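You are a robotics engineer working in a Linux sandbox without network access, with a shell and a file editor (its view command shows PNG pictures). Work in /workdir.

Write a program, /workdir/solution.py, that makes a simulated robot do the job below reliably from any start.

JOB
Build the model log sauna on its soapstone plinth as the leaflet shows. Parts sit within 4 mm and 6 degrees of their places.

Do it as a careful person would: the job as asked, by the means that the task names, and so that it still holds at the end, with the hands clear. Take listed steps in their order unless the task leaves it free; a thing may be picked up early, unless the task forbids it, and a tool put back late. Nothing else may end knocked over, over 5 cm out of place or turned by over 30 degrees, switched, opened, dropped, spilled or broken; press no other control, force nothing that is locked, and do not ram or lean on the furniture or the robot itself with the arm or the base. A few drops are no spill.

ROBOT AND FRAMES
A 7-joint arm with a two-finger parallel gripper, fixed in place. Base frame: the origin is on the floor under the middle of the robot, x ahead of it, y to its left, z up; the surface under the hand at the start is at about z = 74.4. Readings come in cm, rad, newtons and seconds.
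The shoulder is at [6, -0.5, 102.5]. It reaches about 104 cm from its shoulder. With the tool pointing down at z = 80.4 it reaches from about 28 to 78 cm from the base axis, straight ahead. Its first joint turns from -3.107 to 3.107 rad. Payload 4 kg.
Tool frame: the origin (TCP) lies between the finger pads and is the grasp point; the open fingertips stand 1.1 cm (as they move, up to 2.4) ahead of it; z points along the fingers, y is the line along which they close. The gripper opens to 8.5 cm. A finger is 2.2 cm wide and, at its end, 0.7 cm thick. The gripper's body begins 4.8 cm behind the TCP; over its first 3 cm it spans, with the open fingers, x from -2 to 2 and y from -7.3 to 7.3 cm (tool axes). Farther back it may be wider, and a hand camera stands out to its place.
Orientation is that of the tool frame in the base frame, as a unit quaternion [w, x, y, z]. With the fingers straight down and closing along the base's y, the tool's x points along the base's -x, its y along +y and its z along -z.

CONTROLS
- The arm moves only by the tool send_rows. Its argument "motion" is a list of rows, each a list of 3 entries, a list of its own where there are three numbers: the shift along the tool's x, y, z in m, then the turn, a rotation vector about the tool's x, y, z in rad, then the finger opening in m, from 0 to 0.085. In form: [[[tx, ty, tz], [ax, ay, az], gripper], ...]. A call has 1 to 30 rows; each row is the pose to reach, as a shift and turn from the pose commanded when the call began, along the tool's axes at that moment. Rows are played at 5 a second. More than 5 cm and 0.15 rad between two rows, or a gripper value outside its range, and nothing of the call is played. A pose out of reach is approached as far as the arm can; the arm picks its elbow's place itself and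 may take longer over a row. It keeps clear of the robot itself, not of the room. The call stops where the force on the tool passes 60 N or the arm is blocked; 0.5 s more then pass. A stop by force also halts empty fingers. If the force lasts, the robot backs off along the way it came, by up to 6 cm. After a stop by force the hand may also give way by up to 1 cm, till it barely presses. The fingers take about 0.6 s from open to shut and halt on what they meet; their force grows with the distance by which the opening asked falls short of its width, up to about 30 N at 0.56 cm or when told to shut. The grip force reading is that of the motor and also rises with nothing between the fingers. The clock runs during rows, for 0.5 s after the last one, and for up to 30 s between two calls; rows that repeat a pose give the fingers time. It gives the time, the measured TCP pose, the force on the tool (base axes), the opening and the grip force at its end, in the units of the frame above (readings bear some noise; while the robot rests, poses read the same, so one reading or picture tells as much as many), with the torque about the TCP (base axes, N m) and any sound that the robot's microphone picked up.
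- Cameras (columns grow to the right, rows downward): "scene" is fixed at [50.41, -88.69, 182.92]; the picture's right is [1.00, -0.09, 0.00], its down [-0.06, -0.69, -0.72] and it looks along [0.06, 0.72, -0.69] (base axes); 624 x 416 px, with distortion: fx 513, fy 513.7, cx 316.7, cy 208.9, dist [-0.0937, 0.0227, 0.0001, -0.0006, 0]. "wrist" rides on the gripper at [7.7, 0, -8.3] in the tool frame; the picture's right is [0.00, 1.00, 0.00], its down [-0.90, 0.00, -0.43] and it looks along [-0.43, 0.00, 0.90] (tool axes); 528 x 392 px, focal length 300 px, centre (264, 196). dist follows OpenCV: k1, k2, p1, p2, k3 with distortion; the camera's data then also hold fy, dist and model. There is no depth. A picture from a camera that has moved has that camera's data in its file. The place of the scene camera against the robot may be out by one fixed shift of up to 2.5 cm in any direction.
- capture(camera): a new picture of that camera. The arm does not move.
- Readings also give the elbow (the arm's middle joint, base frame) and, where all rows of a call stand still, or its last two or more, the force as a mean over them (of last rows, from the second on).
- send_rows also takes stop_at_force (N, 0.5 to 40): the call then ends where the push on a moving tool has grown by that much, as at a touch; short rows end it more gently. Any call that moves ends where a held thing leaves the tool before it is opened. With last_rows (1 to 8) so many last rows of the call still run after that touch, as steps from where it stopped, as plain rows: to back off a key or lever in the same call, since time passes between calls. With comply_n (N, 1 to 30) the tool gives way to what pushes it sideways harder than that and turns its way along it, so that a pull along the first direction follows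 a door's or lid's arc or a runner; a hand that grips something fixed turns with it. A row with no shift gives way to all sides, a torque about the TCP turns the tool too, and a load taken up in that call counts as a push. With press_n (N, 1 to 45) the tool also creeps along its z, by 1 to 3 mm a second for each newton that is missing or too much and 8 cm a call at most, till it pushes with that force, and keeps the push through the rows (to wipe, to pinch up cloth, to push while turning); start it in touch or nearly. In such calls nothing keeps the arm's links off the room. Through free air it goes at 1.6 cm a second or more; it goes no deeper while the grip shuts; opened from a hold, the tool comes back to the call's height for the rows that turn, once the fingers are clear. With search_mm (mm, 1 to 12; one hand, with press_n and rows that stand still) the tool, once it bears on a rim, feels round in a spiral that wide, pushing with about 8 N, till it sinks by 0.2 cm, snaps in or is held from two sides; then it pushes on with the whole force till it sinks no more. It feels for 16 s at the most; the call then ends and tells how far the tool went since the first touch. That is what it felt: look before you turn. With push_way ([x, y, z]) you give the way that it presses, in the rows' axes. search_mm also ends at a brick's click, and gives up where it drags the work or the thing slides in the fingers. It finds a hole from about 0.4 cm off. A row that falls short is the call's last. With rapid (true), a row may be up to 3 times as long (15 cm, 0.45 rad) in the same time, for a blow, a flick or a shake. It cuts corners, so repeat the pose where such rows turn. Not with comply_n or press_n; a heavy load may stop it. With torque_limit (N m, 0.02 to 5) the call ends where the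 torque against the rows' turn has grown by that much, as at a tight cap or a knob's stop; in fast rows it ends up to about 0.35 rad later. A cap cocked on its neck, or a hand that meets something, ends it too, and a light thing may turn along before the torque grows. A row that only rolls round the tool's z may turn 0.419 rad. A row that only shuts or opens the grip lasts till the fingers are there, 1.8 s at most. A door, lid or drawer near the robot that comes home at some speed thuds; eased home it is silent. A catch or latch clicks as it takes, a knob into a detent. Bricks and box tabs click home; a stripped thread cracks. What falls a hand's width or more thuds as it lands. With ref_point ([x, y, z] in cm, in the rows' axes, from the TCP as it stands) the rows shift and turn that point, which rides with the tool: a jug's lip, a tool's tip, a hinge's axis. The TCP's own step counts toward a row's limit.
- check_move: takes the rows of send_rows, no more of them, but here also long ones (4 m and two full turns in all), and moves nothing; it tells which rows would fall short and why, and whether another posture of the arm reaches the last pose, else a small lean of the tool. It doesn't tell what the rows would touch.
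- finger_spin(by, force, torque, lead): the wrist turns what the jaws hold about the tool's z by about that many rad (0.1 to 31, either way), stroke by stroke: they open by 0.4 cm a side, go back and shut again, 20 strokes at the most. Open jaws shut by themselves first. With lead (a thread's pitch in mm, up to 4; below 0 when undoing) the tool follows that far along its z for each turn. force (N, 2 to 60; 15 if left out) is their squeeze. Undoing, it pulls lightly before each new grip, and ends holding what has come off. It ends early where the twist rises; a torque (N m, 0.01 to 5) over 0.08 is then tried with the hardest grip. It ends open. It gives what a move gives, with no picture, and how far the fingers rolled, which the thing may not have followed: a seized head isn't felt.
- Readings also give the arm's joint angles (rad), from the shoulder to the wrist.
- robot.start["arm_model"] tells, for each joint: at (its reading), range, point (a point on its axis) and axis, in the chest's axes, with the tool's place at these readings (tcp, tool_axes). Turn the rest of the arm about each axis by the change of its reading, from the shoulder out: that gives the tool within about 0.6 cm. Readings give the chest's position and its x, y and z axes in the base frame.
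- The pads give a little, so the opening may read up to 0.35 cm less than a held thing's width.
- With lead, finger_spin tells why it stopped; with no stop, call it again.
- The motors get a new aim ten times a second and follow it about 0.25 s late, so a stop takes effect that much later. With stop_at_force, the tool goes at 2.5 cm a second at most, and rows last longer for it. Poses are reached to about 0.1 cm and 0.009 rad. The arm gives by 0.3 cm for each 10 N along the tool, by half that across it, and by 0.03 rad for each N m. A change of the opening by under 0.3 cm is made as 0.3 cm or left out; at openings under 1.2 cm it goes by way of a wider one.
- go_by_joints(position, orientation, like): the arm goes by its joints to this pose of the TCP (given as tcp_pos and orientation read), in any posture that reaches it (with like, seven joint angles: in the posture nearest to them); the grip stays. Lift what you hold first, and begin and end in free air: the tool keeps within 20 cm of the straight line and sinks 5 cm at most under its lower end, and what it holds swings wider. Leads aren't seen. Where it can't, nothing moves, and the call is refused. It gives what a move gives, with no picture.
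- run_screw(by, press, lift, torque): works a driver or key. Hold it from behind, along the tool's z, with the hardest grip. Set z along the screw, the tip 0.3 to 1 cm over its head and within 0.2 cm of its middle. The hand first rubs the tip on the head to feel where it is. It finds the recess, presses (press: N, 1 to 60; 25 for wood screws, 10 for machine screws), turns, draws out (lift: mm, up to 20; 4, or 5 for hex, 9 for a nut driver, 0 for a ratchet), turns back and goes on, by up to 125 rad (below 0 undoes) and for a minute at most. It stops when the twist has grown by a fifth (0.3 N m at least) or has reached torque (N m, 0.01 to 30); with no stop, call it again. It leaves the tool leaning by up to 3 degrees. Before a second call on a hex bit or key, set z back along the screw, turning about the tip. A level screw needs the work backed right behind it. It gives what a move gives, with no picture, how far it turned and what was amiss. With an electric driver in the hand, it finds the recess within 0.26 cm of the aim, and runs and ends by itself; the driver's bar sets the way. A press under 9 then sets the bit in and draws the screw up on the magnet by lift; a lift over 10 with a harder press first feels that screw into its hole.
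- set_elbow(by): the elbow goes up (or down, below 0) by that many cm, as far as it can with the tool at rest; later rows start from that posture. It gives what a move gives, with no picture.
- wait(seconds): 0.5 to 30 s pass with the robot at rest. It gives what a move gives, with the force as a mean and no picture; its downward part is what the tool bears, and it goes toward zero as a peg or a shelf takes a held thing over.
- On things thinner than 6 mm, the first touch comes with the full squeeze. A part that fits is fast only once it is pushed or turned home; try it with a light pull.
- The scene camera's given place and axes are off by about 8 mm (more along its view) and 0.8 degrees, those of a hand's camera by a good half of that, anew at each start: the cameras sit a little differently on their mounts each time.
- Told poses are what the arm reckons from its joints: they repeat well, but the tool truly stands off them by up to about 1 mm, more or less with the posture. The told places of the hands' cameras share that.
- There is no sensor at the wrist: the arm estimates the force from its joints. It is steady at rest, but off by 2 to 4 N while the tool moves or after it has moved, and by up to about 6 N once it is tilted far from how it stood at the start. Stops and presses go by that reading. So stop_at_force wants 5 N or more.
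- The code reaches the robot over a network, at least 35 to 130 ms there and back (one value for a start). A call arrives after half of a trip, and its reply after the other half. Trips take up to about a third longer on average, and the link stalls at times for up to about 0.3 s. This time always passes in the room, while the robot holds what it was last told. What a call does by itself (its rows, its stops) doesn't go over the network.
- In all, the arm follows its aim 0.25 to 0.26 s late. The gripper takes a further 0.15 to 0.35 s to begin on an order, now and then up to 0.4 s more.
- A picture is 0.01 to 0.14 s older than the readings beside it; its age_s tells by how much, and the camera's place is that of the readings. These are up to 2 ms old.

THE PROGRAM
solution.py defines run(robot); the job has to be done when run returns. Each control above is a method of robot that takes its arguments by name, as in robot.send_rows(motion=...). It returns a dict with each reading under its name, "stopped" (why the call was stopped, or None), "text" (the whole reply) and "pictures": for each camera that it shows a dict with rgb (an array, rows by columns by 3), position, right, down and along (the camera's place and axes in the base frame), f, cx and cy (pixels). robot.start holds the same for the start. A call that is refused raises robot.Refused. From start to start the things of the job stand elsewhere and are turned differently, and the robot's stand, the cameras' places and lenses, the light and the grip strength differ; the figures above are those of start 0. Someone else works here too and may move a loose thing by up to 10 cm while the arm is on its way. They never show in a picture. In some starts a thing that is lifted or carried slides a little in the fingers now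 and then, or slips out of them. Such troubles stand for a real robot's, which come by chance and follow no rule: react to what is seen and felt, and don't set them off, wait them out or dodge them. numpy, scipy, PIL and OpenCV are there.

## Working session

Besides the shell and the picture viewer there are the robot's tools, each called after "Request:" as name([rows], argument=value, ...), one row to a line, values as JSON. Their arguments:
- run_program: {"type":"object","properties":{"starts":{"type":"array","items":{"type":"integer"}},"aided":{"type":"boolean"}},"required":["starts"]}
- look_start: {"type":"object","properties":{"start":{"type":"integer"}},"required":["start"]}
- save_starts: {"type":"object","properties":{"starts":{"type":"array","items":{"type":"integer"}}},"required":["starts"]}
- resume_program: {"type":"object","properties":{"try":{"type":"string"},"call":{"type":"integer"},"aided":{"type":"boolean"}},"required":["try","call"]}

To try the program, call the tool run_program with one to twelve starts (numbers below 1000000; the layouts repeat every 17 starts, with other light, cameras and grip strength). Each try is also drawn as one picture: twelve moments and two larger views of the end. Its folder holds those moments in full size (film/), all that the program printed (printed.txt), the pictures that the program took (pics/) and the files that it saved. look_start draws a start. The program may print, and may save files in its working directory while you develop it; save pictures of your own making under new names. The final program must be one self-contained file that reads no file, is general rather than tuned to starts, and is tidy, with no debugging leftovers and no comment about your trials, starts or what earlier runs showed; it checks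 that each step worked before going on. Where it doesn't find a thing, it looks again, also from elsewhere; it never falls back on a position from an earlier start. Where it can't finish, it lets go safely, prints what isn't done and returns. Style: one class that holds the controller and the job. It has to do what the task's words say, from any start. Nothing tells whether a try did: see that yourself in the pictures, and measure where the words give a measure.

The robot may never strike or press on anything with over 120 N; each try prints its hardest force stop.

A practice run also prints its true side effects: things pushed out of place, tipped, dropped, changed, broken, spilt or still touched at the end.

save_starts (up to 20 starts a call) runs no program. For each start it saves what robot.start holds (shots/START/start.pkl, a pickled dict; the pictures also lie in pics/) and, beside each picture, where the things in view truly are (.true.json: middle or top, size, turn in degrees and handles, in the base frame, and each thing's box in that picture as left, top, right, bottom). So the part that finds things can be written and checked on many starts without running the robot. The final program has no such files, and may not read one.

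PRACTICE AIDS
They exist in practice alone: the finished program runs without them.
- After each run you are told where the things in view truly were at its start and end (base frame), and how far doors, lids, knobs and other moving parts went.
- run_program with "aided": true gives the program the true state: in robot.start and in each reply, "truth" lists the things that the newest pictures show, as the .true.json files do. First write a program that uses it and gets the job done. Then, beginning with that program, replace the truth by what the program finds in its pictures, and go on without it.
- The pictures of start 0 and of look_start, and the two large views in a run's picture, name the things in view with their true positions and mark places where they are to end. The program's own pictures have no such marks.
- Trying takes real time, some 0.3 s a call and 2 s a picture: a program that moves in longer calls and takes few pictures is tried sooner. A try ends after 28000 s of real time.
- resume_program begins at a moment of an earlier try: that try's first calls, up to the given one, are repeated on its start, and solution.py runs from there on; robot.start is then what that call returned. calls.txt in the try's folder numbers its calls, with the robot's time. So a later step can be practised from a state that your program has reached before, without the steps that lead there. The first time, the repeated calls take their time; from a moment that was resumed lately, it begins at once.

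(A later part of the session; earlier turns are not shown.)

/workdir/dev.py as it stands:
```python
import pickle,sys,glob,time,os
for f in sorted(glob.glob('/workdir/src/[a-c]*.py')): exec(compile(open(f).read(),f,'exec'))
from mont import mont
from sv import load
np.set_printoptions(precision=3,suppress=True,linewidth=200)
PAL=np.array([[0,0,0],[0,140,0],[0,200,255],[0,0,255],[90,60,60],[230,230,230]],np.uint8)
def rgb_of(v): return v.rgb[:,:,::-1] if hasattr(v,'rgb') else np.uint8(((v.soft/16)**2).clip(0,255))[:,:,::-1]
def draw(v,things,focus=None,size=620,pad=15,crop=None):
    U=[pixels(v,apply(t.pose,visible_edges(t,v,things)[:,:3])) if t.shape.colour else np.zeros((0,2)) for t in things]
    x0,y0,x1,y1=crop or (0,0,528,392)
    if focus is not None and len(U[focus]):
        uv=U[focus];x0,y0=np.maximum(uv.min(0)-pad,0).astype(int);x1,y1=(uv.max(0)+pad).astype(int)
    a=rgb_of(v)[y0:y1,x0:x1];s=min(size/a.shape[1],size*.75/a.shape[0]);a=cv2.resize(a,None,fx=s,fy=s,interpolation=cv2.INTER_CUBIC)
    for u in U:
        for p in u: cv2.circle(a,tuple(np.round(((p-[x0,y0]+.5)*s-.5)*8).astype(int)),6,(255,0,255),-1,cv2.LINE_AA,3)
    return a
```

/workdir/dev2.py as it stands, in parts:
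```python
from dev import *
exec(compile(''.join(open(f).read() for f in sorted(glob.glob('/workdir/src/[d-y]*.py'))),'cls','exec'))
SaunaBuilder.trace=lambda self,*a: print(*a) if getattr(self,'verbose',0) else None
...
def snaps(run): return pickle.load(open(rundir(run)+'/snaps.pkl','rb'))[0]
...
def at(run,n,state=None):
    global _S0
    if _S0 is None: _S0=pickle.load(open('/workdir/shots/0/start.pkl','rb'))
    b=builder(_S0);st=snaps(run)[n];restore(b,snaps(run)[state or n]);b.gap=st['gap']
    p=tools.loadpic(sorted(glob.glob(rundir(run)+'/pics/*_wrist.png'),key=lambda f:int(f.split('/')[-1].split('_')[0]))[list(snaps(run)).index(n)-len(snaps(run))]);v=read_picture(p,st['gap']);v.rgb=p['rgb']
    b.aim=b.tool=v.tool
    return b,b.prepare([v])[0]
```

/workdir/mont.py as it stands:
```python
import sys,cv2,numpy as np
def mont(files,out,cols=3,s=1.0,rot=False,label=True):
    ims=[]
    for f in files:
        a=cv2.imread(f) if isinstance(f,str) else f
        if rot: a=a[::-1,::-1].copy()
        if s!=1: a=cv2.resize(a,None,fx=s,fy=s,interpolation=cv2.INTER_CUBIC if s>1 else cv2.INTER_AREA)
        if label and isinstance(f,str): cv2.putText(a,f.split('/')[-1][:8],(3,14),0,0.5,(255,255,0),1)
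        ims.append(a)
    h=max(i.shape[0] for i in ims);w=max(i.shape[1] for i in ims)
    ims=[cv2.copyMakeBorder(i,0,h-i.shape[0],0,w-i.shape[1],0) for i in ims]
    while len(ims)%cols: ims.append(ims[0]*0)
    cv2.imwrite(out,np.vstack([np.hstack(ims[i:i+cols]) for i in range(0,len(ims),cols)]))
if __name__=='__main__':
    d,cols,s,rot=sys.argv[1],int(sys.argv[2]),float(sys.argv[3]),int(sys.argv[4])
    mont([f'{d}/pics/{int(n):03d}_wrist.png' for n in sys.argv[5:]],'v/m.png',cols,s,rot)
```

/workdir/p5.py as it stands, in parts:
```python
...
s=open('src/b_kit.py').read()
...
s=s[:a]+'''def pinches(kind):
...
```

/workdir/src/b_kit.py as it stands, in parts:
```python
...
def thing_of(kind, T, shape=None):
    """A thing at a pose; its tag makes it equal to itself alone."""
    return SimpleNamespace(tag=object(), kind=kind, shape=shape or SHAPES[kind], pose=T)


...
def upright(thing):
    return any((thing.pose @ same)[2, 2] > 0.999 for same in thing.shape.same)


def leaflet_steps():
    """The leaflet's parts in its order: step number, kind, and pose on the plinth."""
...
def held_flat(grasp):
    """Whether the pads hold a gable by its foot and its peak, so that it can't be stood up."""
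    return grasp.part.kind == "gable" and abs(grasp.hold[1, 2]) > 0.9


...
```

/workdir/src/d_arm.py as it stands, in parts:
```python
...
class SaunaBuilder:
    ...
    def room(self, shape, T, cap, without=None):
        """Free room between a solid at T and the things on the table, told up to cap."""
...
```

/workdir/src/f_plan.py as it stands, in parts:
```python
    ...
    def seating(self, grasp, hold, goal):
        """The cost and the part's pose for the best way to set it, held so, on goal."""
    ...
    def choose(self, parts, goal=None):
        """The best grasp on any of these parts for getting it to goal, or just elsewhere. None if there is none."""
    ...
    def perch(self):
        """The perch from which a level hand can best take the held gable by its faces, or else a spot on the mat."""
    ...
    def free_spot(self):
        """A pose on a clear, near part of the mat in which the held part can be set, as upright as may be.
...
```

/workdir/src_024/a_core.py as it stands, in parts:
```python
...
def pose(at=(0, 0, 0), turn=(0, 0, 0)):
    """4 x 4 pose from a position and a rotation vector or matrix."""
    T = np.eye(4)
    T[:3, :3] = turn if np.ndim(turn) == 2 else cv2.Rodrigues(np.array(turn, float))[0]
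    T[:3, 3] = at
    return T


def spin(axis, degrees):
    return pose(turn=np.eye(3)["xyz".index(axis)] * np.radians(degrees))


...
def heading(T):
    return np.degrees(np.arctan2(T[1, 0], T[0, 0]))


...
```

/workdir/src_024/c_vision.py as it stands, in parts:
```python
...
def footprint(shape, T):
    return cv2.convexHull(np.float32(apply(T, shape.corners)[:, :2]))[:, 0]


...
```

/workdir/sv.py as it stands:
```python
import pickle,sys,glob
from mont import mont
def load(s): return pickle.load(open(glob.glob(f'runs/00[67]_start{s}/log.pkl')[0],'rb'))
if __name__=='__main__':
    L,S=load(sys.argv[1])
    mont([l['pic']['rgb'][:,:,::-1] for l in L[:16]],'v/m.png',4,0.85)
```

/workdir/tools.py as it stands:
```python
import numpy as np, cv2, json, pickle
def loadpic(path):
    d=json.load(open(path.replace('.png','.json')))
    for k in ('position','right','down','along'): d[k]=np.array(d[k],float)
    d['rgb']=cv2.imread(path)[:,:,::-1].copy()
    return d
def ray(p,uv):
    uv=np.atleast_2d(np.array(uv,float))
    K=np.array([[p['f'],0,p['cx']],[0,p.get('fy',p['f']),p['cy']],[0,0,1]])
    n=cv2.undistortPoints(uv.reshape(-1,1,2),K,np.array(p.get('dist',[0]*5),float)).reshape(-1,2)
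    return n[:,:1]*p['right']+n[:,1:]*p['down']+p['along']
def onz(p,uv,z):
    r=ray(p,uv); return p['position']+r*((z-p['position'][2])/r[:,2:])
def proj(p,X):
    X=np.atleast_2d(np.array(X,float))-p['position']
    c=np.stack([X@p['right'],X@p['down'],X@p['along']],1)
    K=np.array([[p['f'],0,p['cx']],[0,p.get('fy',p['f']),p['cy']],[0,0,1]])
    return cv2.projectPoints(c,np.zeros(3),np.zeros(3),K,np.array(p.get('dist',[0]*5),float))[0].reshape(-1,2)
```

```bash
cd /workdir; sed -i "s#'/workdir/src/\[a-c\]\*.py'#'/workdir/'+os.environ.get('SRC','src')+'/[a-c]*.py'#" dev.py; sed -i "s#'/workdir/src/\[d-y\]\*.py'#'/workdir/'+os.environ.get('SRC','src')+'/[d-y]*.py'#" dev2.py
cat > t43.py <<'E'
from dev2 import *
import collections
KIND=sys.argv[1].split(',');REP=int(sys.argv[2]);res=collections.defaultdict(list);bad=[]
runs=['023_start%d'%s for s in range(210,222)]+['019_start%d'%s for s in range(205,210)]
for run in runs:
    if len(sys.argv)>3 and run[-3:]!=sys.argv[3]: continue
    S=snaps(run);first=next(n for n in S if any(p[0]=='door' for p in S[n]['loose']) and any(p[0]=='stove' for p in S[n]['loose']))
    b,_=at(run,first)
    outward=b.plinth.pose[:2,0]@(b.plinth.pose[:2,3]-b.shoulder[:2]);b.todo.sort(key=lambda s:(s[0],s[1]=="gable" and s[2][0,3]*outward<0))
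    for i in range(20):
        _,k,seat=b.todo[0];target=b.plinth.pose@seat
        part=min((t for t in b.loose if t.kind==k),key=lambda t:np.linalg.norm(t.pose[:2,3]));home=part.pose
        for rep in range(REP if k.split()[0] in KIND else 0):
            if len(sys.argv)>4:
                if (i,rep)!=tuple(map(int,sys.argv[4:6])): continue
                b.verbose=1
            rng=np.random.default_rng([int(run[-3:]),i,rep]);rests=[r for r in part.shape.rests if not upright(thing_of(k,r)) and not(k.endswith('log') and abs(r[2,0])>.5) and not (k=='gable' and abs(r[2,1])<.9)]
            for _ in range(200):
                T=pose((*(home[:2,3]+rng.normal(size=2)*4),b.table))@spin('z',heading(home)+rng.normal()*30)@rests[rng.integers(len(rests))]
                if b.room(part.shape,T,.3,part)>=.3 and min(map(b.on_mat,footprint(part.shape,T)))>0: break
            part.pose=T;n=None
            for go in range(9):
                g=b.choose([part],target)
                if not g: n='none';break
                if g.cost<2 and upright(part) and b.seating(g,g.hold,target)[1] is not None: n=go;break
                b.grasp,b.held,b.hold,b.aim=g,part,pose(rng.normal(size=3)*(.08,0,.08))@g.hold,g.tool;b.loose.remove(part)
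                part.pose=b.perch() if held_flat(g) else b.free_spot();b.loose.append(part);b.held=None
                b.trace('   ->',part.pose[:3,3],part.pose[2,:3])
            res[k].append(n)
            if not isinstance(n,int) or n>3: bad.append((run[-3:],i,rep,k[:2],n))
        b.loose.remove(part);part.pose=target;b.built.append(part);b.todo.pop(0)
for k in res: print(k,dict(collections.Counter(res[k])))
print(bad[:25])
E
export OMP_NUM_THREADS=1 OPENBLAS_NUM_THREADS=1; (time python3 t43.py short,long,stub,gable,door,stove,chimney,roof 1) > o1.txt 2>&1 & SRC=src_024 python3 t43.py short,long,stub,gable,door,stove,chimney,roof 1 > o2.txt 2>&1; wait; cat o1.txt o2.txt
```

```text
Traceback (most recent call last):
  File "/workdir/t43.py", line 12, in <module>
    part=min((t for t in b.loose if t.kind==k),key=lambda t:np.linalg.norm(t.pose[:2,3]));home=part.pose
ValueError: min() iterable argument is empty

real	0m30.399s
user	0m30.223s
sys	0m0.048s
Traceback (most recent call last):
  File "/workdir/t43.py", line 12, in <module>
    part=min((t for t in b.loose if t.kind==k),key=lambda t:np.linalg.norm(t.pose[:2,3]));home=part.pose
ValueError: min() iterable argument is empty
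```

```bash
cd /workdir && sed -i "s/first=next(n for n in S if any(p\[0\]=='door'.*/first=next(n for n in S if sum(p[0] not in ('lump','leaflet') and p[1][2,2]**2>.99 for p in S[n]['loose'])==20)/" t43.py; export OMP_NUM_THREADS=1 OPENBLAS_NUM_THREADS=1; (time python3 t43.py short,long,stub,gable,door,stove,chimney,roof 1) > o1.txt 2>&1 & SRC=src_024 python3 t43.py short,long,stub,gable,door,stove,chimney,roof 1 > o2.txt 2>&1; wait; cat o1.txt o2.txt
```

```text
Traceback (most recent call last):
  File "/workdir/t43.py", line 12, in <module>
    part=min((t for t in b.loose if t.kind==k),key=lambda t:np.linalg.norm(t.pose[:2,3]));home=part.pose
ValueError: min() iterable argument is empty

real	0m30.077s
user	0m29.872s
sys	0m0.032s
Traceback (most recent call last):
  File "/workdir/t43.py", line 12, in <module>
    part=min((t for t in b.loose if t.kind==k),key=lambda t:np.linalg.norm(t.pose[:2,3]));home=part.pose
ValueError: min() iterable argument is empty
```

```bash
cd /workdir && python3 - <<'E'
from dev2 import *
for run in ['023_start%d'%s for s in range(210,222)]+['019_start%d'%s for s in range(205,210)]:
    S=snaps(run);first=next(n for n in S if sum(p[0] not in ('lump','leaflet') for p in S[n]['loose'])==20)
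    c=Counter(p[0] for p in S[first]['loose']);d=Counter(k for _,k,_ in leaflet_steps());print(run[-3:],first,dict(d-c),end='; ')
E
sed -i "s/first=next(n for n in S if sum.*/first=next(n for n in S if not Counter(k for _,k,_ in leaflet_steps())-Counter(p[0] for p in S[n]['loose'] if p[1][2,2]**2>.99))/" t43.py; export OMP_NUM_THREADS=1 OPENBLAS_NUM_THREADS=1; (time python3 t43.py short,long,stub,gable,door,stove,chimney,roof 1) > o1.txt 2>&1 & SRC=src_024 python3 t43.py short,long,stub,gable,door,stove,chimney,roof 1 > o2.txt 2>&1; wait; cat o1.txt o2.txt
```

```text
210 47 {'short log': 1}; 211 47 {}; 212 52 {}; 213 50 {}; 214 48 {}; 215 51 {}; 216 47 {}; 217 50 {}; 218 48 {}; 219 49 {'long log': 1}; 220 47 {}; 221 50 {}; 205 49 {}; 206 71 {}; 207 48 {}; 208 53 {}; 209 47 {}; 
Still running in the background as job /tmp/bash_jobs.1000/72ba7bce23a6 (pid 10595).
```

```bash
cd /workdir && cat o1.txt o2.txt
```

```text
stove {3: 7, 2: 5, 'none': 1, 5: 1, 1: 1, None: 2}
door {1: 4, 2: 8, 3: 3, None: 2}
short log {2: 102}
stub log {2: 31, None: 5, 1: 28, 3: 2, 8: 1, 4: 1}
long log {2: 63, 3: 4, 'none': 1}
gable {2: 32, 'none': 1, 3: 1}
roof {1: 4, 2: 4, 'none': 9}
chimney {None: 6, 'none': 2, 1: 7, 2: 2}
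[('210', 5, 0, 'st', None), ('210', 19, 0, 'ch', None), ('211', 5, 0, 'st', 8), ('211', 19, 0, 'ch', 'none'), ('212', 5, 0, 'st', None), ('212', 18, 0, 'ro', 'none'), ('213', 19, 0, 'ch', None), ('214', 0, 0, 'st', 'none'), ('214', 19, 0, 'ch', None), ('215', 19, 0, 'ch', None), ('216', 18, 0, 'ro', 'none'), ('217', 0, 0, 'st', 5), ('217', 18, 0, 'ro', 'none'), ('217', 19, 0, 'ch', None), ('218', 18, 0, 'ro', 'none'), ('219', 4, 0, 'st', 4), ('219', 5, 0, 'st', None), ('220', 19, 0, 'ch', 'none'), ('221', 0, 0, 'st', None), ('221', 17, 0, 'ga', 'none'), ('221', 18, 0, 'ro', 'none'), ('205', 1, 0, 'do', None), ('205', 4, 0, 'st', None), ('205', 5, 0, 'st', None), ('205', 15, 0, 'lo', 'none')]

real	11m30.430s
user	11m25.340s
sys	0m0.185s
stove {3: 7, 2: 5, 'none': 1, 5: 1, 1: 1, None: 2}
door {1: 5, 2: 7, 3: 3, None: 2}
short log {3: 26, 2: 48, 4: 14, 5: 6, 6: 2, 7: 2, None: 3, 8: 1}
stub log {2: 29, None: 6, 1: 28, 3: 2, 8: 1, 4: 2}
long log {2: 30, 6: 2, 5: 5, 4: 10, None: 2, 3: 18, 'none': 1}
gable {2: 32, 'none': 1, 3: 1}
roof {1: 4, 2: 4, 'none': 9}
chimney {None: 6, 'none': 2, 1: 7, 2: 2}
[('210', 5, 0, 'st', None), ('210', 12, 0, 'sh', 4), ('210', 14, 0, 'lo', 6), ('210', 15, 0, 'lo', 5), ('210', 19, 0, 'ch', None), ('211', 5, 0, 'st', 8), ('211', 6, 0, 'lo', 4), ('211', 7, 0, 'sh', 4), ('211', 8, 0, 'sh', 4), ('211', 10, 0, 'st', 4), ('211', 11, 0, 'lo', None), ('211', 13, 0, 'sh', 4), ('211', 15, 0, 'lo', 4), ('211', 19, 0, 'ch', 'none'), ('212', 5, 0, 'st', None), ('212', 6, 0, 'lo', 4), ('212', 8, 0, 'sh', 5), ('212', 11, 0, 'lo', 5), ('212', 18, 0, 'ro', 'none'), ('213', 2, 0, 'sh', 4), ('213', 3, 0, 'sh', 5), ('213', 11, 0, 'lo', 4), ('213', 12, 0, 'sh', 4), ('213', 13, 0, 'sh', 5), ('213', 15, 0, 'lo', 4)]
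```

```bash
cd /workdir && export OMP_NUM_THREADS=1; for a in "stub 1 210 5 0" "stub 1 205 4 0" "chimney 1 210 19 0" "chimney 1 213 19 0" "chimney 1 211 19 0" "stove 1 221 0 0" "stove 1 214 0 0" "door 1 205 1 0" "roof 1 212 18 0" "long 1 205 15 0" "gable 1 221 17 0"; do echo "== $a"; python3 t43.py $a | head -8 | sed 's/  */ /g' | cut -c1-125; done
```

```text
== stub 1 210 5 0
choose stub log [34.657 49.403 75.878] cost 0.29 14.95 3.4 [ 1.45 -1.26 1.787] [-0. -0. -1.]
 -> [68.632 0.976 75.878] [0. 1. 0.]
choose stub log [68.632 0.976 75.878] cost 5.00 10.64 8.5 [-0.601 0. 2.212] [ 0.322 0.556 -0.766]
 -> [71.992 1.008 74.978] [0. 0. 1.]
choose stub log [71.992 1.008 74.978] cost 0.29 5.29 3.4 [-1.45 0. 2.827] [ 0. 0. -1.]
 -> [71.992 1.008 74.978] [0. 0. 1.]
choose stub log [71.992 1.008 74.978] cost 0.29 5.29 3.4 [-1.45 -0. 2.827] [ 0. 0. -1.]
 -> [71.992 1.008 74.978] [0. 0. 1.]
== stub 1 205 4 0
choose stub log [36.38 21.141 74.239] cost 0.29 13.29 4.1 [ 1.45 -1.26 1.787] [ 0. 0. -1.]
 -> [71.33 -2.532 74.239] [0. 1. 0.]
choose stub log [71.33 -2.532 74.239] cost 5.00 10.64 8.5 [ 1.329 -0. 0.592] [ 0.334 0.55 -0.766]
 -> [71.95 -2.589 75.859] [ 0. 0. -1.]
choose stub log [71.95 -2.589 75.859] cost 0.29 5.29 3.4 [-1.45 0. 0.307] [ 0. 0. -1.]
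 -> [71.95 -2.589 75.859] [ 0. 0. -1.]
choose stub log [71.95 -2.589 75.859] cost 0.29 5.29 3.4 [-1.45 0. 0.307] [ 0. 0. -1.]
 -> [71.95 -2.589 75.859] [ 0. 0. -1.]
== chimney 1 210 19 0
choose chimney [61.132 41.157 79.428] cost 3.45 45.11 5.1 [-0.214 -0. -1.676] [-0.034 -0.08 -0.996]
 -> [69.577 29.28 79.428] [-0. 0. -1.]
choose chimney [69.577 29.28 79.428] cost 0.00 21.00 4.3 [ 0. 0. -1.775] [ 0. -0. -1.]
 -> [69.577 29.28 79.428] [-0. 0. -1.]
choose chimney [69.577 29.28 79.428] cost 0.00 21.00 4.3 [ 0. 0. -1.775] [ 0. -0. -1.]
 -> [69.577 29.28 79.428] [ 0. -0. -1.]
choose chimney [69.577 29.28 79.428] cost 0.00 21.00 4.3 [ 0. -0. -1.775] [-0. 0. -1.]
 -> [69.577 29.28 79.428] [-0. 0. -1.]
== chimney 1 213 19 0
choose chimney [61.632 5.389 79.004] cost 0.00 21.00 4.3 [-0. -0. -1.775] [-0. 0. -1.]
 -> [63.213 9.512 79.004] [-0. 0. -1.]
choose chimney [63.213 9.512 79.004] cost 0.00 21.00 4.3 [ 0. 0. -1.775] [-0. 0. -1.]
 -> [62.409 13.48 79.004] [ 0. -0. -1.]
choose chimney [62.409 13.48 79.004] cost 0.00 21.00 4.3 [ 0. 0. -1.775] [ 0. -0. -1.]
 -> [62.409 13.48 79.004] [ 0. -0. -1.]
choose chimney [62.409 13.48 79.004] cost 0.00 21.00 4.3 [ 0. 0. -1.775] [ 0. -0. -1.]
 -> [62.409 13.48 79.004] [ 0. -0. -1.]
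== chimney 1 211 19 0
chimney {'none': 1}
[('211', 19, 0, 'ch', 'none')]
== stove 1 221 0 0
choose stove [ 82.808 -25.939 75.77 ] cost 1.25 14.29 4.4 [-2.045 0. 0.735] [ 0.323 -0.272 -0.906]
 -> [73.736 17.724 75.77 ] [1. 0. 0.]
choose stove [73.736 17.724 75.77 ] cost 0.00 13.00 4.4 [-2.1 0. 1.318] [ 0. 0. -1.]
 -> [74.501 14.494 75.77 ] [1. 0. 0.]
choose stove [74.501 14.494 75.77 ] cost 0.00 13.00 4.4 [-2.1 0. 1.318] [ 0. 0. -1.]
 -> [73.384 15.705 75.77 ] [1. 0. 0.]
choose stove [73.384 15.705 75.77 ] cost 0.00 13.00 4.4 [-2.1 0. 1.318] [ 0. 0. -1.]
 -> [73.809 17.443 75.77 ] [1. 0. 0.]
== stove 1 214 0 0
stove {'none': 1}
[('214', 0, 0, 'st', 'none')]
== door 1 205 1 0
choose door [78.412 -5.249 76.239] cost 2.25 15.26 4.3 [-5.219 0. 2.209] [ 0.05 -0.254 -0.966]
 -> [70.396 2.631 76.239] [1. 0. 0.]
choose door [70.396 2.631 76.239] cost 1.50 14.50 4.3 [-4.8 0. 3.528] [ 0. 0. -1.]
 -> [70.443 0.94 76.239] [1. 0. 0.]
choose door [70.443 0.94 76.239] cost 1.50 14.50 4.3 [-4.8 0. 3.528] [ 0. 0. -1.]
 -> [70.445 -0.873 76.239] [1. 0. 0.]
choose door [70.445 -0.873 76.239] cost 1.50 14.50 4.3 [-4.8 0. 3.528] [ 0. 0. -1.]
 -> [70.422 1.902 76.239] [1. 0. 0.]
== roof 1 212 18 0
roof {'none': 1}
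[('212', 18, 0, 'ro', 'none')]
== long 1 205 15 0
long log {'none': 1}
[('205', 15, 0, 'lo', 'none')]
== gable 1 221 17 0
gable {'none': 1}
[('221', 17, 0, 'ga', 'none')]
```

```bash
cd /workdir && ls && cat mk.sh && wc -l src/*.py && cat src/f_plan.py
```

```text
a_core_geofit.py
base.py
cal.pkl
cols.pkl
det.pkl
dev.py
dev2.py
devtail.py
dims.json
ev.sh
exp1.py
expA.py
expB.py
expC.py
expD.py
expE.py
expF.py
fin.py
fin2.py
geofit.py
lint.py
mk.sh
mkres.py
mont.py
o1.txt
o2.txt
p1.py
p2.py
p3.py
p4.py
p5.py
p6.py
p7.py
p8.py
pics
pv.py
runs
shots
show.py
solution.py
src
src_020
src_021
src_023
src_024
start0
stray.py
sub.py
sv.py
t1.py
t10.py
t11.py
t12.py
t13.py
t14.py
t15.py
t16.py
t17.py
t18.py
t19.py
t2.py
t20.py
t21.py
t22.py
t23.py
t24.py
t25.py
t26.py
t27.py
t28.py
t29.py
t3.py
t30.py
t31.py
t32.py
t33.py
t34.py
t35.py
t36.py
t37.py
t38.py
t39.py
t4.py
t40.py
t41.py
t42.py
t43.py
t5.py
t6.py
t7.py
t8.py
t9.py
t_col.py
tools.py
top.py
tr.sh
trk_104.pkl
trk_111.pkl
v
#!/bin/bash
# ./mk.sh dev [extra.py] -> solution with traces ; ./mk.sh -> clean
cd /workdir
if [ "$1" = dev ]; then cat src/*.py devtail.py $2 > solution.py; else cat src/*.py | grep -v '#D$' > solution.py; fi
python3 -c "import ast;ast.parse(open('solution.py').read())" && wc -l solution.py
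  145 src/a_core.py
  231 src/b_kit.py
  409 src/c_vision.py
  196 src/d_arm.py
  286 src/e_see.py
  185 src/f_plan.py
  268 src/g_job.py
    4 src/z_run.py
 1724 total

    # ------------------------------------------------------------ planning

    def lookout(self, part, T):
        """The tool pose from which a part is looked at before it is gripped at T."""
        top = apply(part.pose, part.shape.corners)[:, 2].max() - T[2, 3]
        return self.drawn_in(raised(pose(-4 * T[:3, 2]) @ T, 9 if part.kind == "roof" else max(5, top + 2)))

    def grasps(self, part):
        """Ways of gripping a part that the arm can reach, the plainest first.

        The hand leans about its closing axis. For a far part it may also come askew or tilted,
        so that the closing pads turn the part to themselves.
        """
        tilts = (0, -12, 12, -24, 24, -36, 36) if part.kind == "gable" else (0, -12, 12)
        on_end = part.shape.colour == "wood" and abs(part.pose[2, 0]) > 0.5
        skews = (0, -15, 15, -30, 30, -45, 45) if part.shape.colour == "wood" and not on_end else (0, -12, 12)
        stances = list(itertools.product((1, -1), range(-55, 56, 5), skews, tilts if upright(part) else [0]))
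        ways = [(cost + abs(lean) / 20 + abs(skew) / 10 + abs(tilt) / 6 + 2 * bool(skew or tilt),
                 *pinch, side, lean, skew, tilt)
                for cost, *pinch in pinches(part.kind) for side, lean, skew, tilt in stances]
        for cost, point, axis, width, bite, side, lean, skew, tilt in sorted(ways, key=lambda way: way[0]):
            y = side * part.pose[:3, :3] @ axis
            if abs(y[2]) > 0.75 and (part.kind, axis[1]) != ("gable", 1):
                continue
            z = way_in(y, part.pose)
            square = pose(apply(part.pose, point), np.c_[np.cross(y, z), y, z])
            pads = square @ spin("z", skew) @ spin("x", tilt)
            T = pads @ spin("y", lean) @ pose((0, 0, bite - 0.4 * on_end - fingertip(width)))
            slant = np.radians(max(abs(skew), abs(tilt)))
            least = (width + 3.6 * np.sin(slant)) / np.cos(slant)
            if least > 7.5 or skew and width < 1 or self.joints_for(T) is None \
                    or self.joints_for(self.lookout(part, T), 0.1) is None:
                continue
            low = min(self.headroom(hand_shape(round(gap, 1)), T) for gap in (width, least + 1))
            T = pose(pads[:3, 2] * max(0, 0.3 - low) / min(pads[2, 2], -0.5)) @ T
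            turned = pads @ inv(square) @ part.pose
            if low > 0.1 - bite and room_between(hand_shape(round(width + 0.2, 1)), T, part.shape, turned, 0.1) > 0.03:
                yield SimpleNamespace(part=part, point=point, cost=cost, tool=T, way_in=pads[:3, 2], width=width,
                                      least=least, hold=inv(T) @ turned, turned=turned)

    def tightness(self, grasp):
        """Chooses the opening for a grasp and tells what its lack of room costs."""
        options = []
        for spare, cost in ((1.6, 0), (0.9, 0.3)):
            gap = round(min(grasp.least + spare, WIDEST), 1)
            room = min(self.room(hand_shape(gap), pose(-back * grasp.way_in) @ grasp.tool, 0.6, grasp.part)
                       for back in (0, 2.5))
            options.append((cost + 3 * (0.6 - room) + 20 * max(0, 0.1 - room) + 10 * (room < -0.05), gap, room))
        cost, grasp.opening, grasp.room = min(options)
        cost += 3 * sum(np.less(apart(grasp.tool, T), (1, 18)).all() for T in self.misses)
        if apart(grasp.turned, grasp.part.pose)[1] > 1:
            swept = [between(grasp.part.pose, grasp.turned, share) for share in (0.3, 0.65, 1)]
            cost += 10 * (0.5 - min(self.room(grasp.part.shape, T, 0.5, grasp.part) for T in swept))
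        return cost

    def hand_room(self, grasp, T):
        """The room that the hand has at T, shut and opened to let go; below 0 it has none or can't get there."""
        if self.joints_for(T, 0.05) is None:
            return -1
        hands = [hand_shape(round(grasp.width + spare, 1)) for spare in (0, RELEASE)]
        return min(min(self.room(hand, T, 0.5, grasp.part), self.headroom(hand, T) + 0.2) for hand in hands)

    def seating(self, grasp, hold, goal):
        """The cost and the part's pose for the best way to set it, held so, on goal."""
        best = np.inf, None
        for same in grasp.part.shape.same:
            T = goal @ same @ inv(hold)
            joints = self.joints_for(T) if T[2, 2] < -0.5 else None
            if joints is not None and self.joints_for(raised(T, 7)) is not None:
                room = self.hand_room(grasp, T)
                cost = 6 * (0.5 - room) + 0.1 * abs(joints[6])
                if room > 0.05 and cost < best[0]:
                    best = cost, goal @ same
        return best

    @staticmethod
    def landings(grasp, hold):
        """The resting poses in which a part, held so, can be set on the mat, with their costs; best first."""
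        kind, shape, found = grasp.part.kind, grasp.part.shape, []
        hand = hand_shape(round(grasp.width + RELEASE, 1))
        for rest, same in itertools.product(shape.rests, shape.same):
            T = rest @ same @ inv(hold)
            if T[2, 2] < -0.5 and apply(T, hand.corners)[:, 2].min() > -0.1:
                found.append((8 * turns_to_go(kind, rest) + 5 * (1 + T[2, 2]) ** 2, rest @ same))
        return sorted(found, key=lambda landing: landing[0])

    def choose(self, parts, goal=None):
        """The best grasp on any of these parts for getting it to goal, or just elsewhere. None if there is none."""
        best, least = None, 50
        for part in parts:
            floor = 0 if upright(part) else 5 + 8 * max(0, turns_to_go(part.kind, part.pose) - 1)
            for grasp in self.grasps(part):
                if grasp.cost + floor >= least:
                    break
                cost = grasp.cost
                if not upright(part):
                    cost += 5 + min([20] + [cost for cost, _ in self.landings(grasp, grasp.hold)])
                if cost < least:
                    cost += self.tightness(grasp)
                if cost < least and held_flat(grasp):
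                    cost += 4 * (not self.perches(grasp, grasp.hold))
                if cost < least and upright(part) and goal is not None:
                    cost += min(self.seating(grasp, grasp.hold, goal)[0], 5)
                if cost < least:
                    best, least = grasp, cost
        if best: self.trace("choose", best.part.kind, best.part.pose[:3, 3], "cost %.2f %.2f" % (best.cost, least), best.opening, best.hold[:3, 3], best.tool[:3, 2])  #D
        return best

    def astray(self, part):
        """Whether a part lies on or against something and not just on the mat."""
        return not any((np.abs(part.pose @ same - raised(rest, self.table))[2] < (0.06, 0.06, 0.06, 0.3)).all()
                       for rest, same in itertools.product(part.shape.rests, part.shape.same))

    def neighbours(self, parts):
        return [t for t in self.loose if t.kind not in ("lump", "leaflet") and t not in parts
                and any(room_between(t.shape, t.pose, p.shape, p.pose, 2.5) < 2.5 for p in parts)]

    def push_path(self, parts):
        """Tool poses along which the shut fingers push one of these parts toward more room. None if there is no way."""
        best, most, hand = None, -np.inf, hand_shape(FIST)
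        fixed = [self.plinth, *self.built] + [t for t in self.loose if t.kind == "leaflet"]
        for part, angle in itertools.product(parts, range(0, 360, 10)):
            middle, about = middle_of(part), spin("z", heading(part.pose) + angle)
            way = about[:3, 0]
            swept = [raised(pose(far * way) @ part.pose, 0.15) for far in range(1, 9)]
            gain = self.room(part.shape, swept[-1], 4, part) + way @ unit(middle - self.plinth.pose[:3, 3])
            if gain <= most or self.on_mat(middle + 8 * way) < 8 \
                    or any(room_between(part.shape, T, t.shape, t.pose, 0) < -0.15 for T in swept for t in fixed):
                continue
            for aside, roll in itertools.product((0, -0.7, 0.7, -1.4, 1.4), range(0, 360, 90)):
                T = pose(middle) @ about @ pose((0, aside, fingertip(FIST) - 0.3)) @ spin("z", roll) @ spin("x", 180)
                back = next((far for far in np.arange(20, 0, -0.25)
                             if room_between(hand, pose(-far * way) @ T, part.shape, part.pose, 0.7) < 0.7), 0)
                path = [pose((far - back) * way) @ T for far in range(9)]
                if all(self.joints_for(P) is not None and self.room(hand, P, 0.2, part) >= 0.2 for P in path):
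                    best, most = path, gain
                    break
        return best

    def perches(self, grasp, hold):
        """Costs and poses in which a gable that is held flat can lie on the finished walls, its peak jutting out."""
        if any(kind.endswith("log") for _, kind, _ in self.todo):
            return []
        found = []
        for end, shift in itertools.product((0, 180), (0, -1, 1)):
            lying = pose((6.5, shift, FLOOR + 6 * COURSE + 2.16)) @ spin("z", 90) @ spin("x", 90)
            cost, spot = self.seating(grasp, hold, self.plinth.pose @ spin("z", end) @ lying)
            if spot is not None and self.room(grasp.part.shape, raised(spot, 1), 0.5, grasp.part) >= 0.5:
                found.append((cost + abs(shift), spot))
        return found

    def perch(self):
        """The perch from which a level hand can best take the held gable by its faces, or else a spot on the mat."""
        best, least = None, np.inf
        for cost, spot in self.perches(self.grasp, self.hold):
            grasp = self.choose([thing_of("gable", spot)])
            if grasp and not held_flat(grasp) and cost + grasp.cost < least:
                best, least = spot, cost + grasp.cost
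        return self.free_spot() if best is None else best

    def free_spot(self):
        """A pose on a clear, near part of the mat in which the held part can be set, as upright as may be.

        A part that has to be turned over again is laid so that the hand can lean to it from the side.
        """
        kind, shape, now = self.held.kind, self.held.shape, self.aim @ self.hold
        for _, rest in self.landings(self.grasp, self.hold):
            spots, turns, axes = [], turns_to_go(kind, rest), level_axes(kind, rest)[:1]
            for radius, angle, turn in itertools.product(range(38, 72, 4), range(-72, 73, 4), range(0, 360, 30)):
                about = spin("z", self.bearing(now[:3, 3]) + angle)
                at = (self.shoulder + apply(about, (radius, 0, 0)))[:2]
                inside = self.on_mat(at)
                if inside > 2:
                    T = pose((*at, self.table)) @ about @ spin("z", turn) @ rest
                    cost = np.linalg.norm(at - now[:2, 3]) + apart(T, now)[1] / 8 + abs(radius - 54) / 2
                    cost += 40 * turns * sum((about[:3, 1] @ T[:3, :3] @ axis) ** 2 for axis in axes)
                    spots.append((cost + 2 * max(0, 14 - inside), T))
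            spots.sort(key=lambda spot: spot[0])
            for margin, (_, T) in itertools.product((7, 4, 2, 1)[not turns:], spots):
                if min(map(self.on_mat, footprint(shape, T))) > margin and self.room(shape, T, margin) >= margin:
                    cost, spot = self.seating(self.grasp, self.hold, T)
                    if cost < 2.9:
                        return spot
        return self.grasp.turned
```

```bash
cd /workdir && cat src/g_job.py src/z_run.py && cat t43.py
```

```text
    # ------------------------------------------------------------ handling

    def holding(self):
        """Whether the part is still between the pads."""
        if self.held and self.gap < max(self.grasp.width - 0.75, self.grasp.width / 2):
            self.trace("LOST", self.held.kind, self.tool[:3, 3], self.gap)  #D
            self.held.pose = self.tool @ self.hold
            self.held = None
        return self.held is not None

    def take(self, grasp):
        """Looks at a part from close by and grips it. False where it isn't found at its place."""
        part, before = grasp.part, grasp.part.pose
        self.grasp, self.grip = grasp, grasp.opening
        over = self.lookout(part, grasp.tool)
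        if not self.travel(over) or not self.confirm(part, [self.look()]):
            return self.missed(grasp)
        if apart(part.pose, before)[1] > 90:
            self.trace("NOTE other way round")  #D
            return False
        T = part.pose @ inv(before) @ grasp.tool
        above = self.drawn_in(pose(-3.7 * grasp.way_in) @ T)
        if self.move(above, 2.0) and self.play(self.line(above, T, 1.0) + [T], stop_at_force=TOUCH):
            self.set_grip(grasp.width - 1.2)
            self.trace("  gap", self.gap, self.reply["grip_force"], (inv(T) @ self.tool)[:3, 3], np.array(self.reply["joint angles"]))  #D
            view = self.look()
            lag = inv(view.tool) @ T        # the pads have centred the part and squared it to themselves
            self.hold = pose(lag[:3, 3] * (1, 0, 1), rotvec(lag) * (0, 1, 0)) @ grasp.hold
            if abs(self.gap - grasp.width) < 0.45 and self.check_grip(view):
                self.loose.remove(part)
                self.held = part
                return True
            self.trace("MOVED")  #D
            self.set_grip(grasp.opening)
        self.move(above, 1.5)
        self.move(over)
        return self.missed(grasp)

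    def missed(self, grasp):
        """Notes a grasp that came to nothing and looks where things lie now."""
        self.trace("NOTE missed")  #D
        self.misses.append(grasp.tool)
        self.take_stock(suspect=grasp.part)
        return False

    def lift(self, target):
        """Lifts the part just gripped. One that sits a little beside target first draws the walls under it straight."""
        for goal in (target @ same for same in self.held.shape.same):
            if np.less(apart(goal, self.held.pose), (0.8, 5)).all():
                self.trace("NOTE straighten")  #D
                self.settle(goal @ inv(self.hold))
        self.rise(4.5)

    def hover(self, target):
        """Brings the held part over target; tells the height at which it is just clear of what is there."""
        shape = self.held.shape
        entry = next(up for up in np.arange(0.6, 99, 0.15) if self.room(shape, raised(target, up), 0.3) >= 0.3)
        self.travel(self.drawn_in(raised(target @ inv(self.hold), entry + 2.4)))
        return entry

    def lower(self, goal, height):
        """Brings the held part to that height over goal and lowers it till it is there or touches."""
        T = raised(goal, -0.03) @ inv(self.hold)
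        if self.settle(raised(T, height)):
            self.play(self.line(self.aim, T, 0.4) + [T], stop_at_force=TOUCH)
        self.trace("  down", not self.reply["stopped"], self.tool[:3, 3] - T[:3, 3], "%.2f" % apart(T, self.tool)[1], self.reply["wrist_force"])  #D

    def insert(self, target):
        """Sets the held part on the house. Where it catches, it is lifted a little and tried just beside."""
        part, caught = self.held, []
        entry = height = self.hover(target)
        nudge = np.zeros(3)
        for attempt in range(15):
            view = self.look() if self.holding() else None
            if not view or not self.check_hold(view):
                return False
            if not self.house_stands(view):
                self.house_moved = True
                return False
            if attempt:
                off = apply(part.pose, part.shape.corners) - apply(target, part.shape.corners)
                high = np.abs(off[:, 2]).max()
                self.trace("  seat %.2f" % high, off.mean(0) @ target[:3, :3], nudge)  #D
                if high < 0.36:
                    return True
                if high > entry + 1 and height > entry + 1:
                    return False
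                caught.append(off.mean(0) @ target[:3, :3] * (1, 1, 0))
                height = high + 0.3
                clear = (n for n in nudges(caught) if self.room(part.shape, raised(target @ pose(n), height), 0.1) > 0)
                nudge = next(clear, nudge)
            if self.hand_room(self.grasp, target @ inv(self.hold)) < -0.1:
                self.trace("NOTE no room")  #D
                return False
            self.lower(target @ pose(nudge), height)
        return False

    def let_go(self, spare):
        """Opens the fingers by that much and draws them off the part along their pads."""
        self.set_grip(self.grasp.width + spare)
        self.held.pose = self.tool @ self.hold
        top = apply(self.held.pose, self.held.shape.corners)[:, 2].max() - self.aim[2, 3]
        self.held = None
        self.move(raised(self.aim, top + 3), 1.0)
        self.rise(6)

    def is_there(self, part):
        """Whether a part is seen where it is thought to be; its pose is brought up to date."""
        middle, views = middle_of(part), [self.look()]
        if part.shape.colour != "wood":
            side = (heading(self.aim) - self.bearing(middle)) % 180 - 90
            views += filter(None, [self.look_at(middle, side, 0, 25)])
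        for free, least, reach in ((FLAT, 0.48, 0.2), (FREE, 0.42, 0.3)):
            if free is FREE:
                self.trace("NOTE second look")  #D
                views += self.look_round(middle)
            trial = thing_of(part.kind, part.pose)
            support = fit(trial, views, self.known(part), free, edges=(5, 3, 2, 2))
            off, askew = misfit(part.shape, trial.pose, part.pose)
            self.trace("  placed", part.kind, "%.2f %.2f %.1f" % (support, off, askew))  #D
            if support > least and off < reach and askew < 4:
                part.pose = trial.pose
                return True
        return False

    def sits(self, part, target):
        """Whether the part just let go of is seen at target; if so, it is listed among the loose things again."""
        part.pose = target
        self.loose.append(part)
        if not self.is_there(part):
            self.loose.remove(part)
        return part in self.loose

    def park(self):
        """Sets the held part on the mat. Whether it is then seen to lie there."""
        part = self.held
        self.rise(next(up for up in range(1, 99) if self.room(part.shape, raised(self.aim @ self.hold, up), 1) >= 1))
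        if not self.holding():
            return False
        spot = self.perch() if held_flat(self.grasp) else self.free_spot()
        self.trace("  park", spot[:3, 3], spot[2, :3])  #D
        height = self.hover(spot)
        for _ in range(3):
            if not self.holding():
                return False
            self.check_hold(self.look())
            if np.abs(apply(part.pose, part.shape.corners) - apply(spot, part.shape.corners))[:, 2].max() < 0.25:
                break
            self.lower(spot, height)
        if not self.holding():
            return False
        wide = hand_shape(round(min(self.grasp.width + 2, WIDEST), 1))
        self.let_go(2 if self.room(wide, self.aim, 0.3) >= 0.3 else RELEASE)
        return self.sits(part, spot)

    def push(self, path):
        """Pushes a part along with the shut fingers and looks where things lie then."""
        self.trace("NOTE push", path[0][:3, 3], path[-1][:3, 3])  #D
        self.grip = FIST
        self.misses.append(path[0])
        if self.travel(self.drawn_in(raised(path[0], 4))) and self.settle(path[0]):
            self.play(path, stop_at_force=TOUCH)
            self.move(between(self.aim, path[0], 0.15))
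        self.rise(8)
        self.shaken = True
        self.take_stock()

    # ------------------------------------------------------------ the job

    def count_in(self, part, target):
        """Books a part as built if it lies at its place."""
        if not np.less(misfit(part.shape, part.pose, target), (0.3, 4)).all():
            return False
        part.pose = part.pose if part.kind == "roof" else target
        part.step = self.todo.pop(0)
        self.loose.remove(part)
        self.built.append(part)
        self.misses = []
        return True

    def check_house(self):
        """Looks whether the topmost parts are still at their places; those that aren't are due again."""
        topmost = [t for t in self.built[:-4:-1] if self.room(t.shape, raised(t.pose, 0.6), 0, t) > -0.2]
        strays = [t for t in topmost if not self.is_there(t)]
        self.trace("NOTE audit", len(topmost), [t.kind for t in strays])  #D
        self.shaken = False
        for part in strays:
            self.built.remove(part)
            self.todo.insert(0, part.step)
        if strays:
            self.take_stock()

    def put(self, kind, target):
        """Sets the part just taken on target or, where it isn't held right for that, on the mat."""
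        grasp, part, self.house_moved = self.grasp, self.grasp.part, False
        square = part.kind == kind and grasp.cost < 2 and upright(part) and not self.shaken
        goal = self.seating(grasp, self.hold, target)[1] if square else None
        if goal is not None and self.holding() and self.insert(goal):
            self.let_go(RELEASE)
            if self.sits(part, goal) and self.count_in(part, goal):
                return
        parked = self.holding() and self.park()
        if self.house_moved:
            self.trace("NOTE house moved")  #D
            self.find_house()
        if not parked:
            self.shaken |= np.linalg.norm((middle_of(part) - middle_of(self.plinth))[:2]) < 28
            self.take_stock(suspect=part)

    def fetch(self, parts, kind, target):
        """Takes one of these parts toward target or, where none can be gripped, makes room round them."""
        grasp, path = self.choose(parts, target), None
        if not grasp or grasp.room < -0.05 or len(self.misses) % 3 == 2:
            clearing = self.choose(self.neighbours(parts))
            if clearing and clearing.room > -0.05:
                grasp = clearing
            else:
                path = self.push_path(parts)
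        if path:
            self.push(path)
        elif not grasp:
            self.misses += [self.aim] * 3
            self.take_stock()
        elif self.take(grasp):
            self.lift(target)
            self.put(kind, target)

    def advance(self):
        """One go at the part that is due. Whatever has fallen on or against something is cleared away first."""
        self.trace("  q", np.array(self.reply["joint angles"]))  #D
        if abs(self.reply["joint angles"][2]) > 1.1:
            self.trace("NOTE posture")  #D
            self.stand_by()
        _, kind, seat = self.todo[0]
        target = self.built[-1].pose @ pose((0, 0, SOCKET_FLOOR)) if kind == "chimney" else self.plinth.pose @ seat
        strays = [t for t in self.loose if t.kind not in ("lump", "leaflet") and self.astray(t)]
        parts = strays or [t for t in self.loose if t.kind == kind]
        if self.shaken and not strays:
            self.check_house()
        elif not any(t.kind == kind and self.count_in(t, target) for t in parts):
            self.fetch(parts, kind, target)

    def build(self):
        """Surveys the table and goes through the leaflet, till it is done or one part has defied many goes."""
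        self.palette = palette_of([read_picture(self.robot.start["pictures"]["wrist"], self.gap)])
        self.stand_by()
        if not any(self.survey() for _ in range(3)):
            print("The plinth wasn't found.")
            return
        # The far gable comes first, which leaves the near end free as a perch.
        outward = self.plinth.pose[:2, 0] @ (self.plinth.pose[:2, 3] - self.shoulder[:2])
        self.todo.sort(key=lambda step: (step[0], step[1] == "gable" and step[2][0, 3] * outward < 0))
        for _ in range(100):
            if self.todo and len(self.misses) < 15:
                self.advance()

    def work(self):
        """Builds as much as can be built, ends with the hand empty and clear, and tells what is left to do."""
        try:
            self.build()
        except self.robot.Refused as refusal:
            print("The robot refused a call:", refusal)
            if self.holding():
                self.park()
        self.rise(10)
        left = [f"{kind} (step {step})" for step, kind, _ in self.todo]
        print("Not done: " + ", ".join(left) if left else "The sauna is built.")


def run(robot):
    SaunaBuilder(robot).work()
from dev2 import *
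import collections
KIND=sys.argv[1].split(',');REP=int(sys.argv[2]);res=collections.defaultdict(list);bad=[]
runs=['023_start%d'%s for s in range(210,222)]+['019_start%d'%s for s in range(205,210)]
for run in runs:
    if len(sys.argv)>3 and run[-3:]!=sys.argv[3]: continue
    S=snaps(run);first=next(n for n in S if not Counter(k for _,k,_ in leaflet_steps())-Counter(p[0] for p in S[n]['loose'] if p[1][2,2]**2>.99))
    b,_=at(run,first)
    outward=b.plinth.pose[:2,0]@(b.plinth.pose[:2,3]-b.shoulder[:2]);b.todo.sort(key=lambda s:(s[0],s[1]=="gable" and s[2][0,3]*outward<0))
    for i in range(20):
        _,k,seat=b.todo[0];target=b.plinth.pose@seat
        part=min((t for t in b.loose if t.kind==k),key=lambda t:np.linalg.norm(t.pose[:2,3]));home=part.pose
        for rep in range(REP if k.split()[0] in KIND else 0):
            if len(sys.argv)>4:
                if (i,rep)!=tuple(map(int,sys.argv[4:6])): continue
                b.verbose=1
            rng=np.random.default_rng([int(run[-3:]),i,rep]);rests=[r for r in part.shape.rests if not upright(thing_of(k,r)) and not(k.endswith('log') and abs(r[2,0])>.5) and not (k=='gable' and abs(r[2,1])<.9)]
            for _ in range(200):
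                T=pose((*(home[:2,3]+rng.normal(size=2)*4),b.table))@spin('z',heading(home)+rng.normal()*30)@rests[rng.integers(len(rests))]
                if b.room(part.shape,T,.3,part)>=.3 and min(map(b.on_mat,footprint(part.shape,T)))>0: break
            part.pose=T;n=None
            for go in range(9):
                g=b.choose([part],target)
                if not g: n='none';break
                if g.cost<2 and upright(part) and b.seating(g,g.hold,target)[1] is not None: n=go;break
                b.grasp,b.held,b.hold,b.aim=g,part,pose(rng.normal(size=3)*(.08,0,.08))@g.hold,g.tool;b.loose.remove(part)
                part.pose=b.perch() if held_flat(g) else b.free_spot();b.loose.append(part);b.held=None
                b.trace('   ->',part.pose[:3,3],part.pose[2,:3])
            res[k].append(n)
            if not isinstance(n,int) or n>3: bad.append((run[-3:],i,rep,k[:2],n))
        b.loose.remove(part);part.pose=target;b.built.append(part);b.todo.pop(0)
for k in res: print(k,dict(collections.Counter(res[k])))
print(bad[:25])
```

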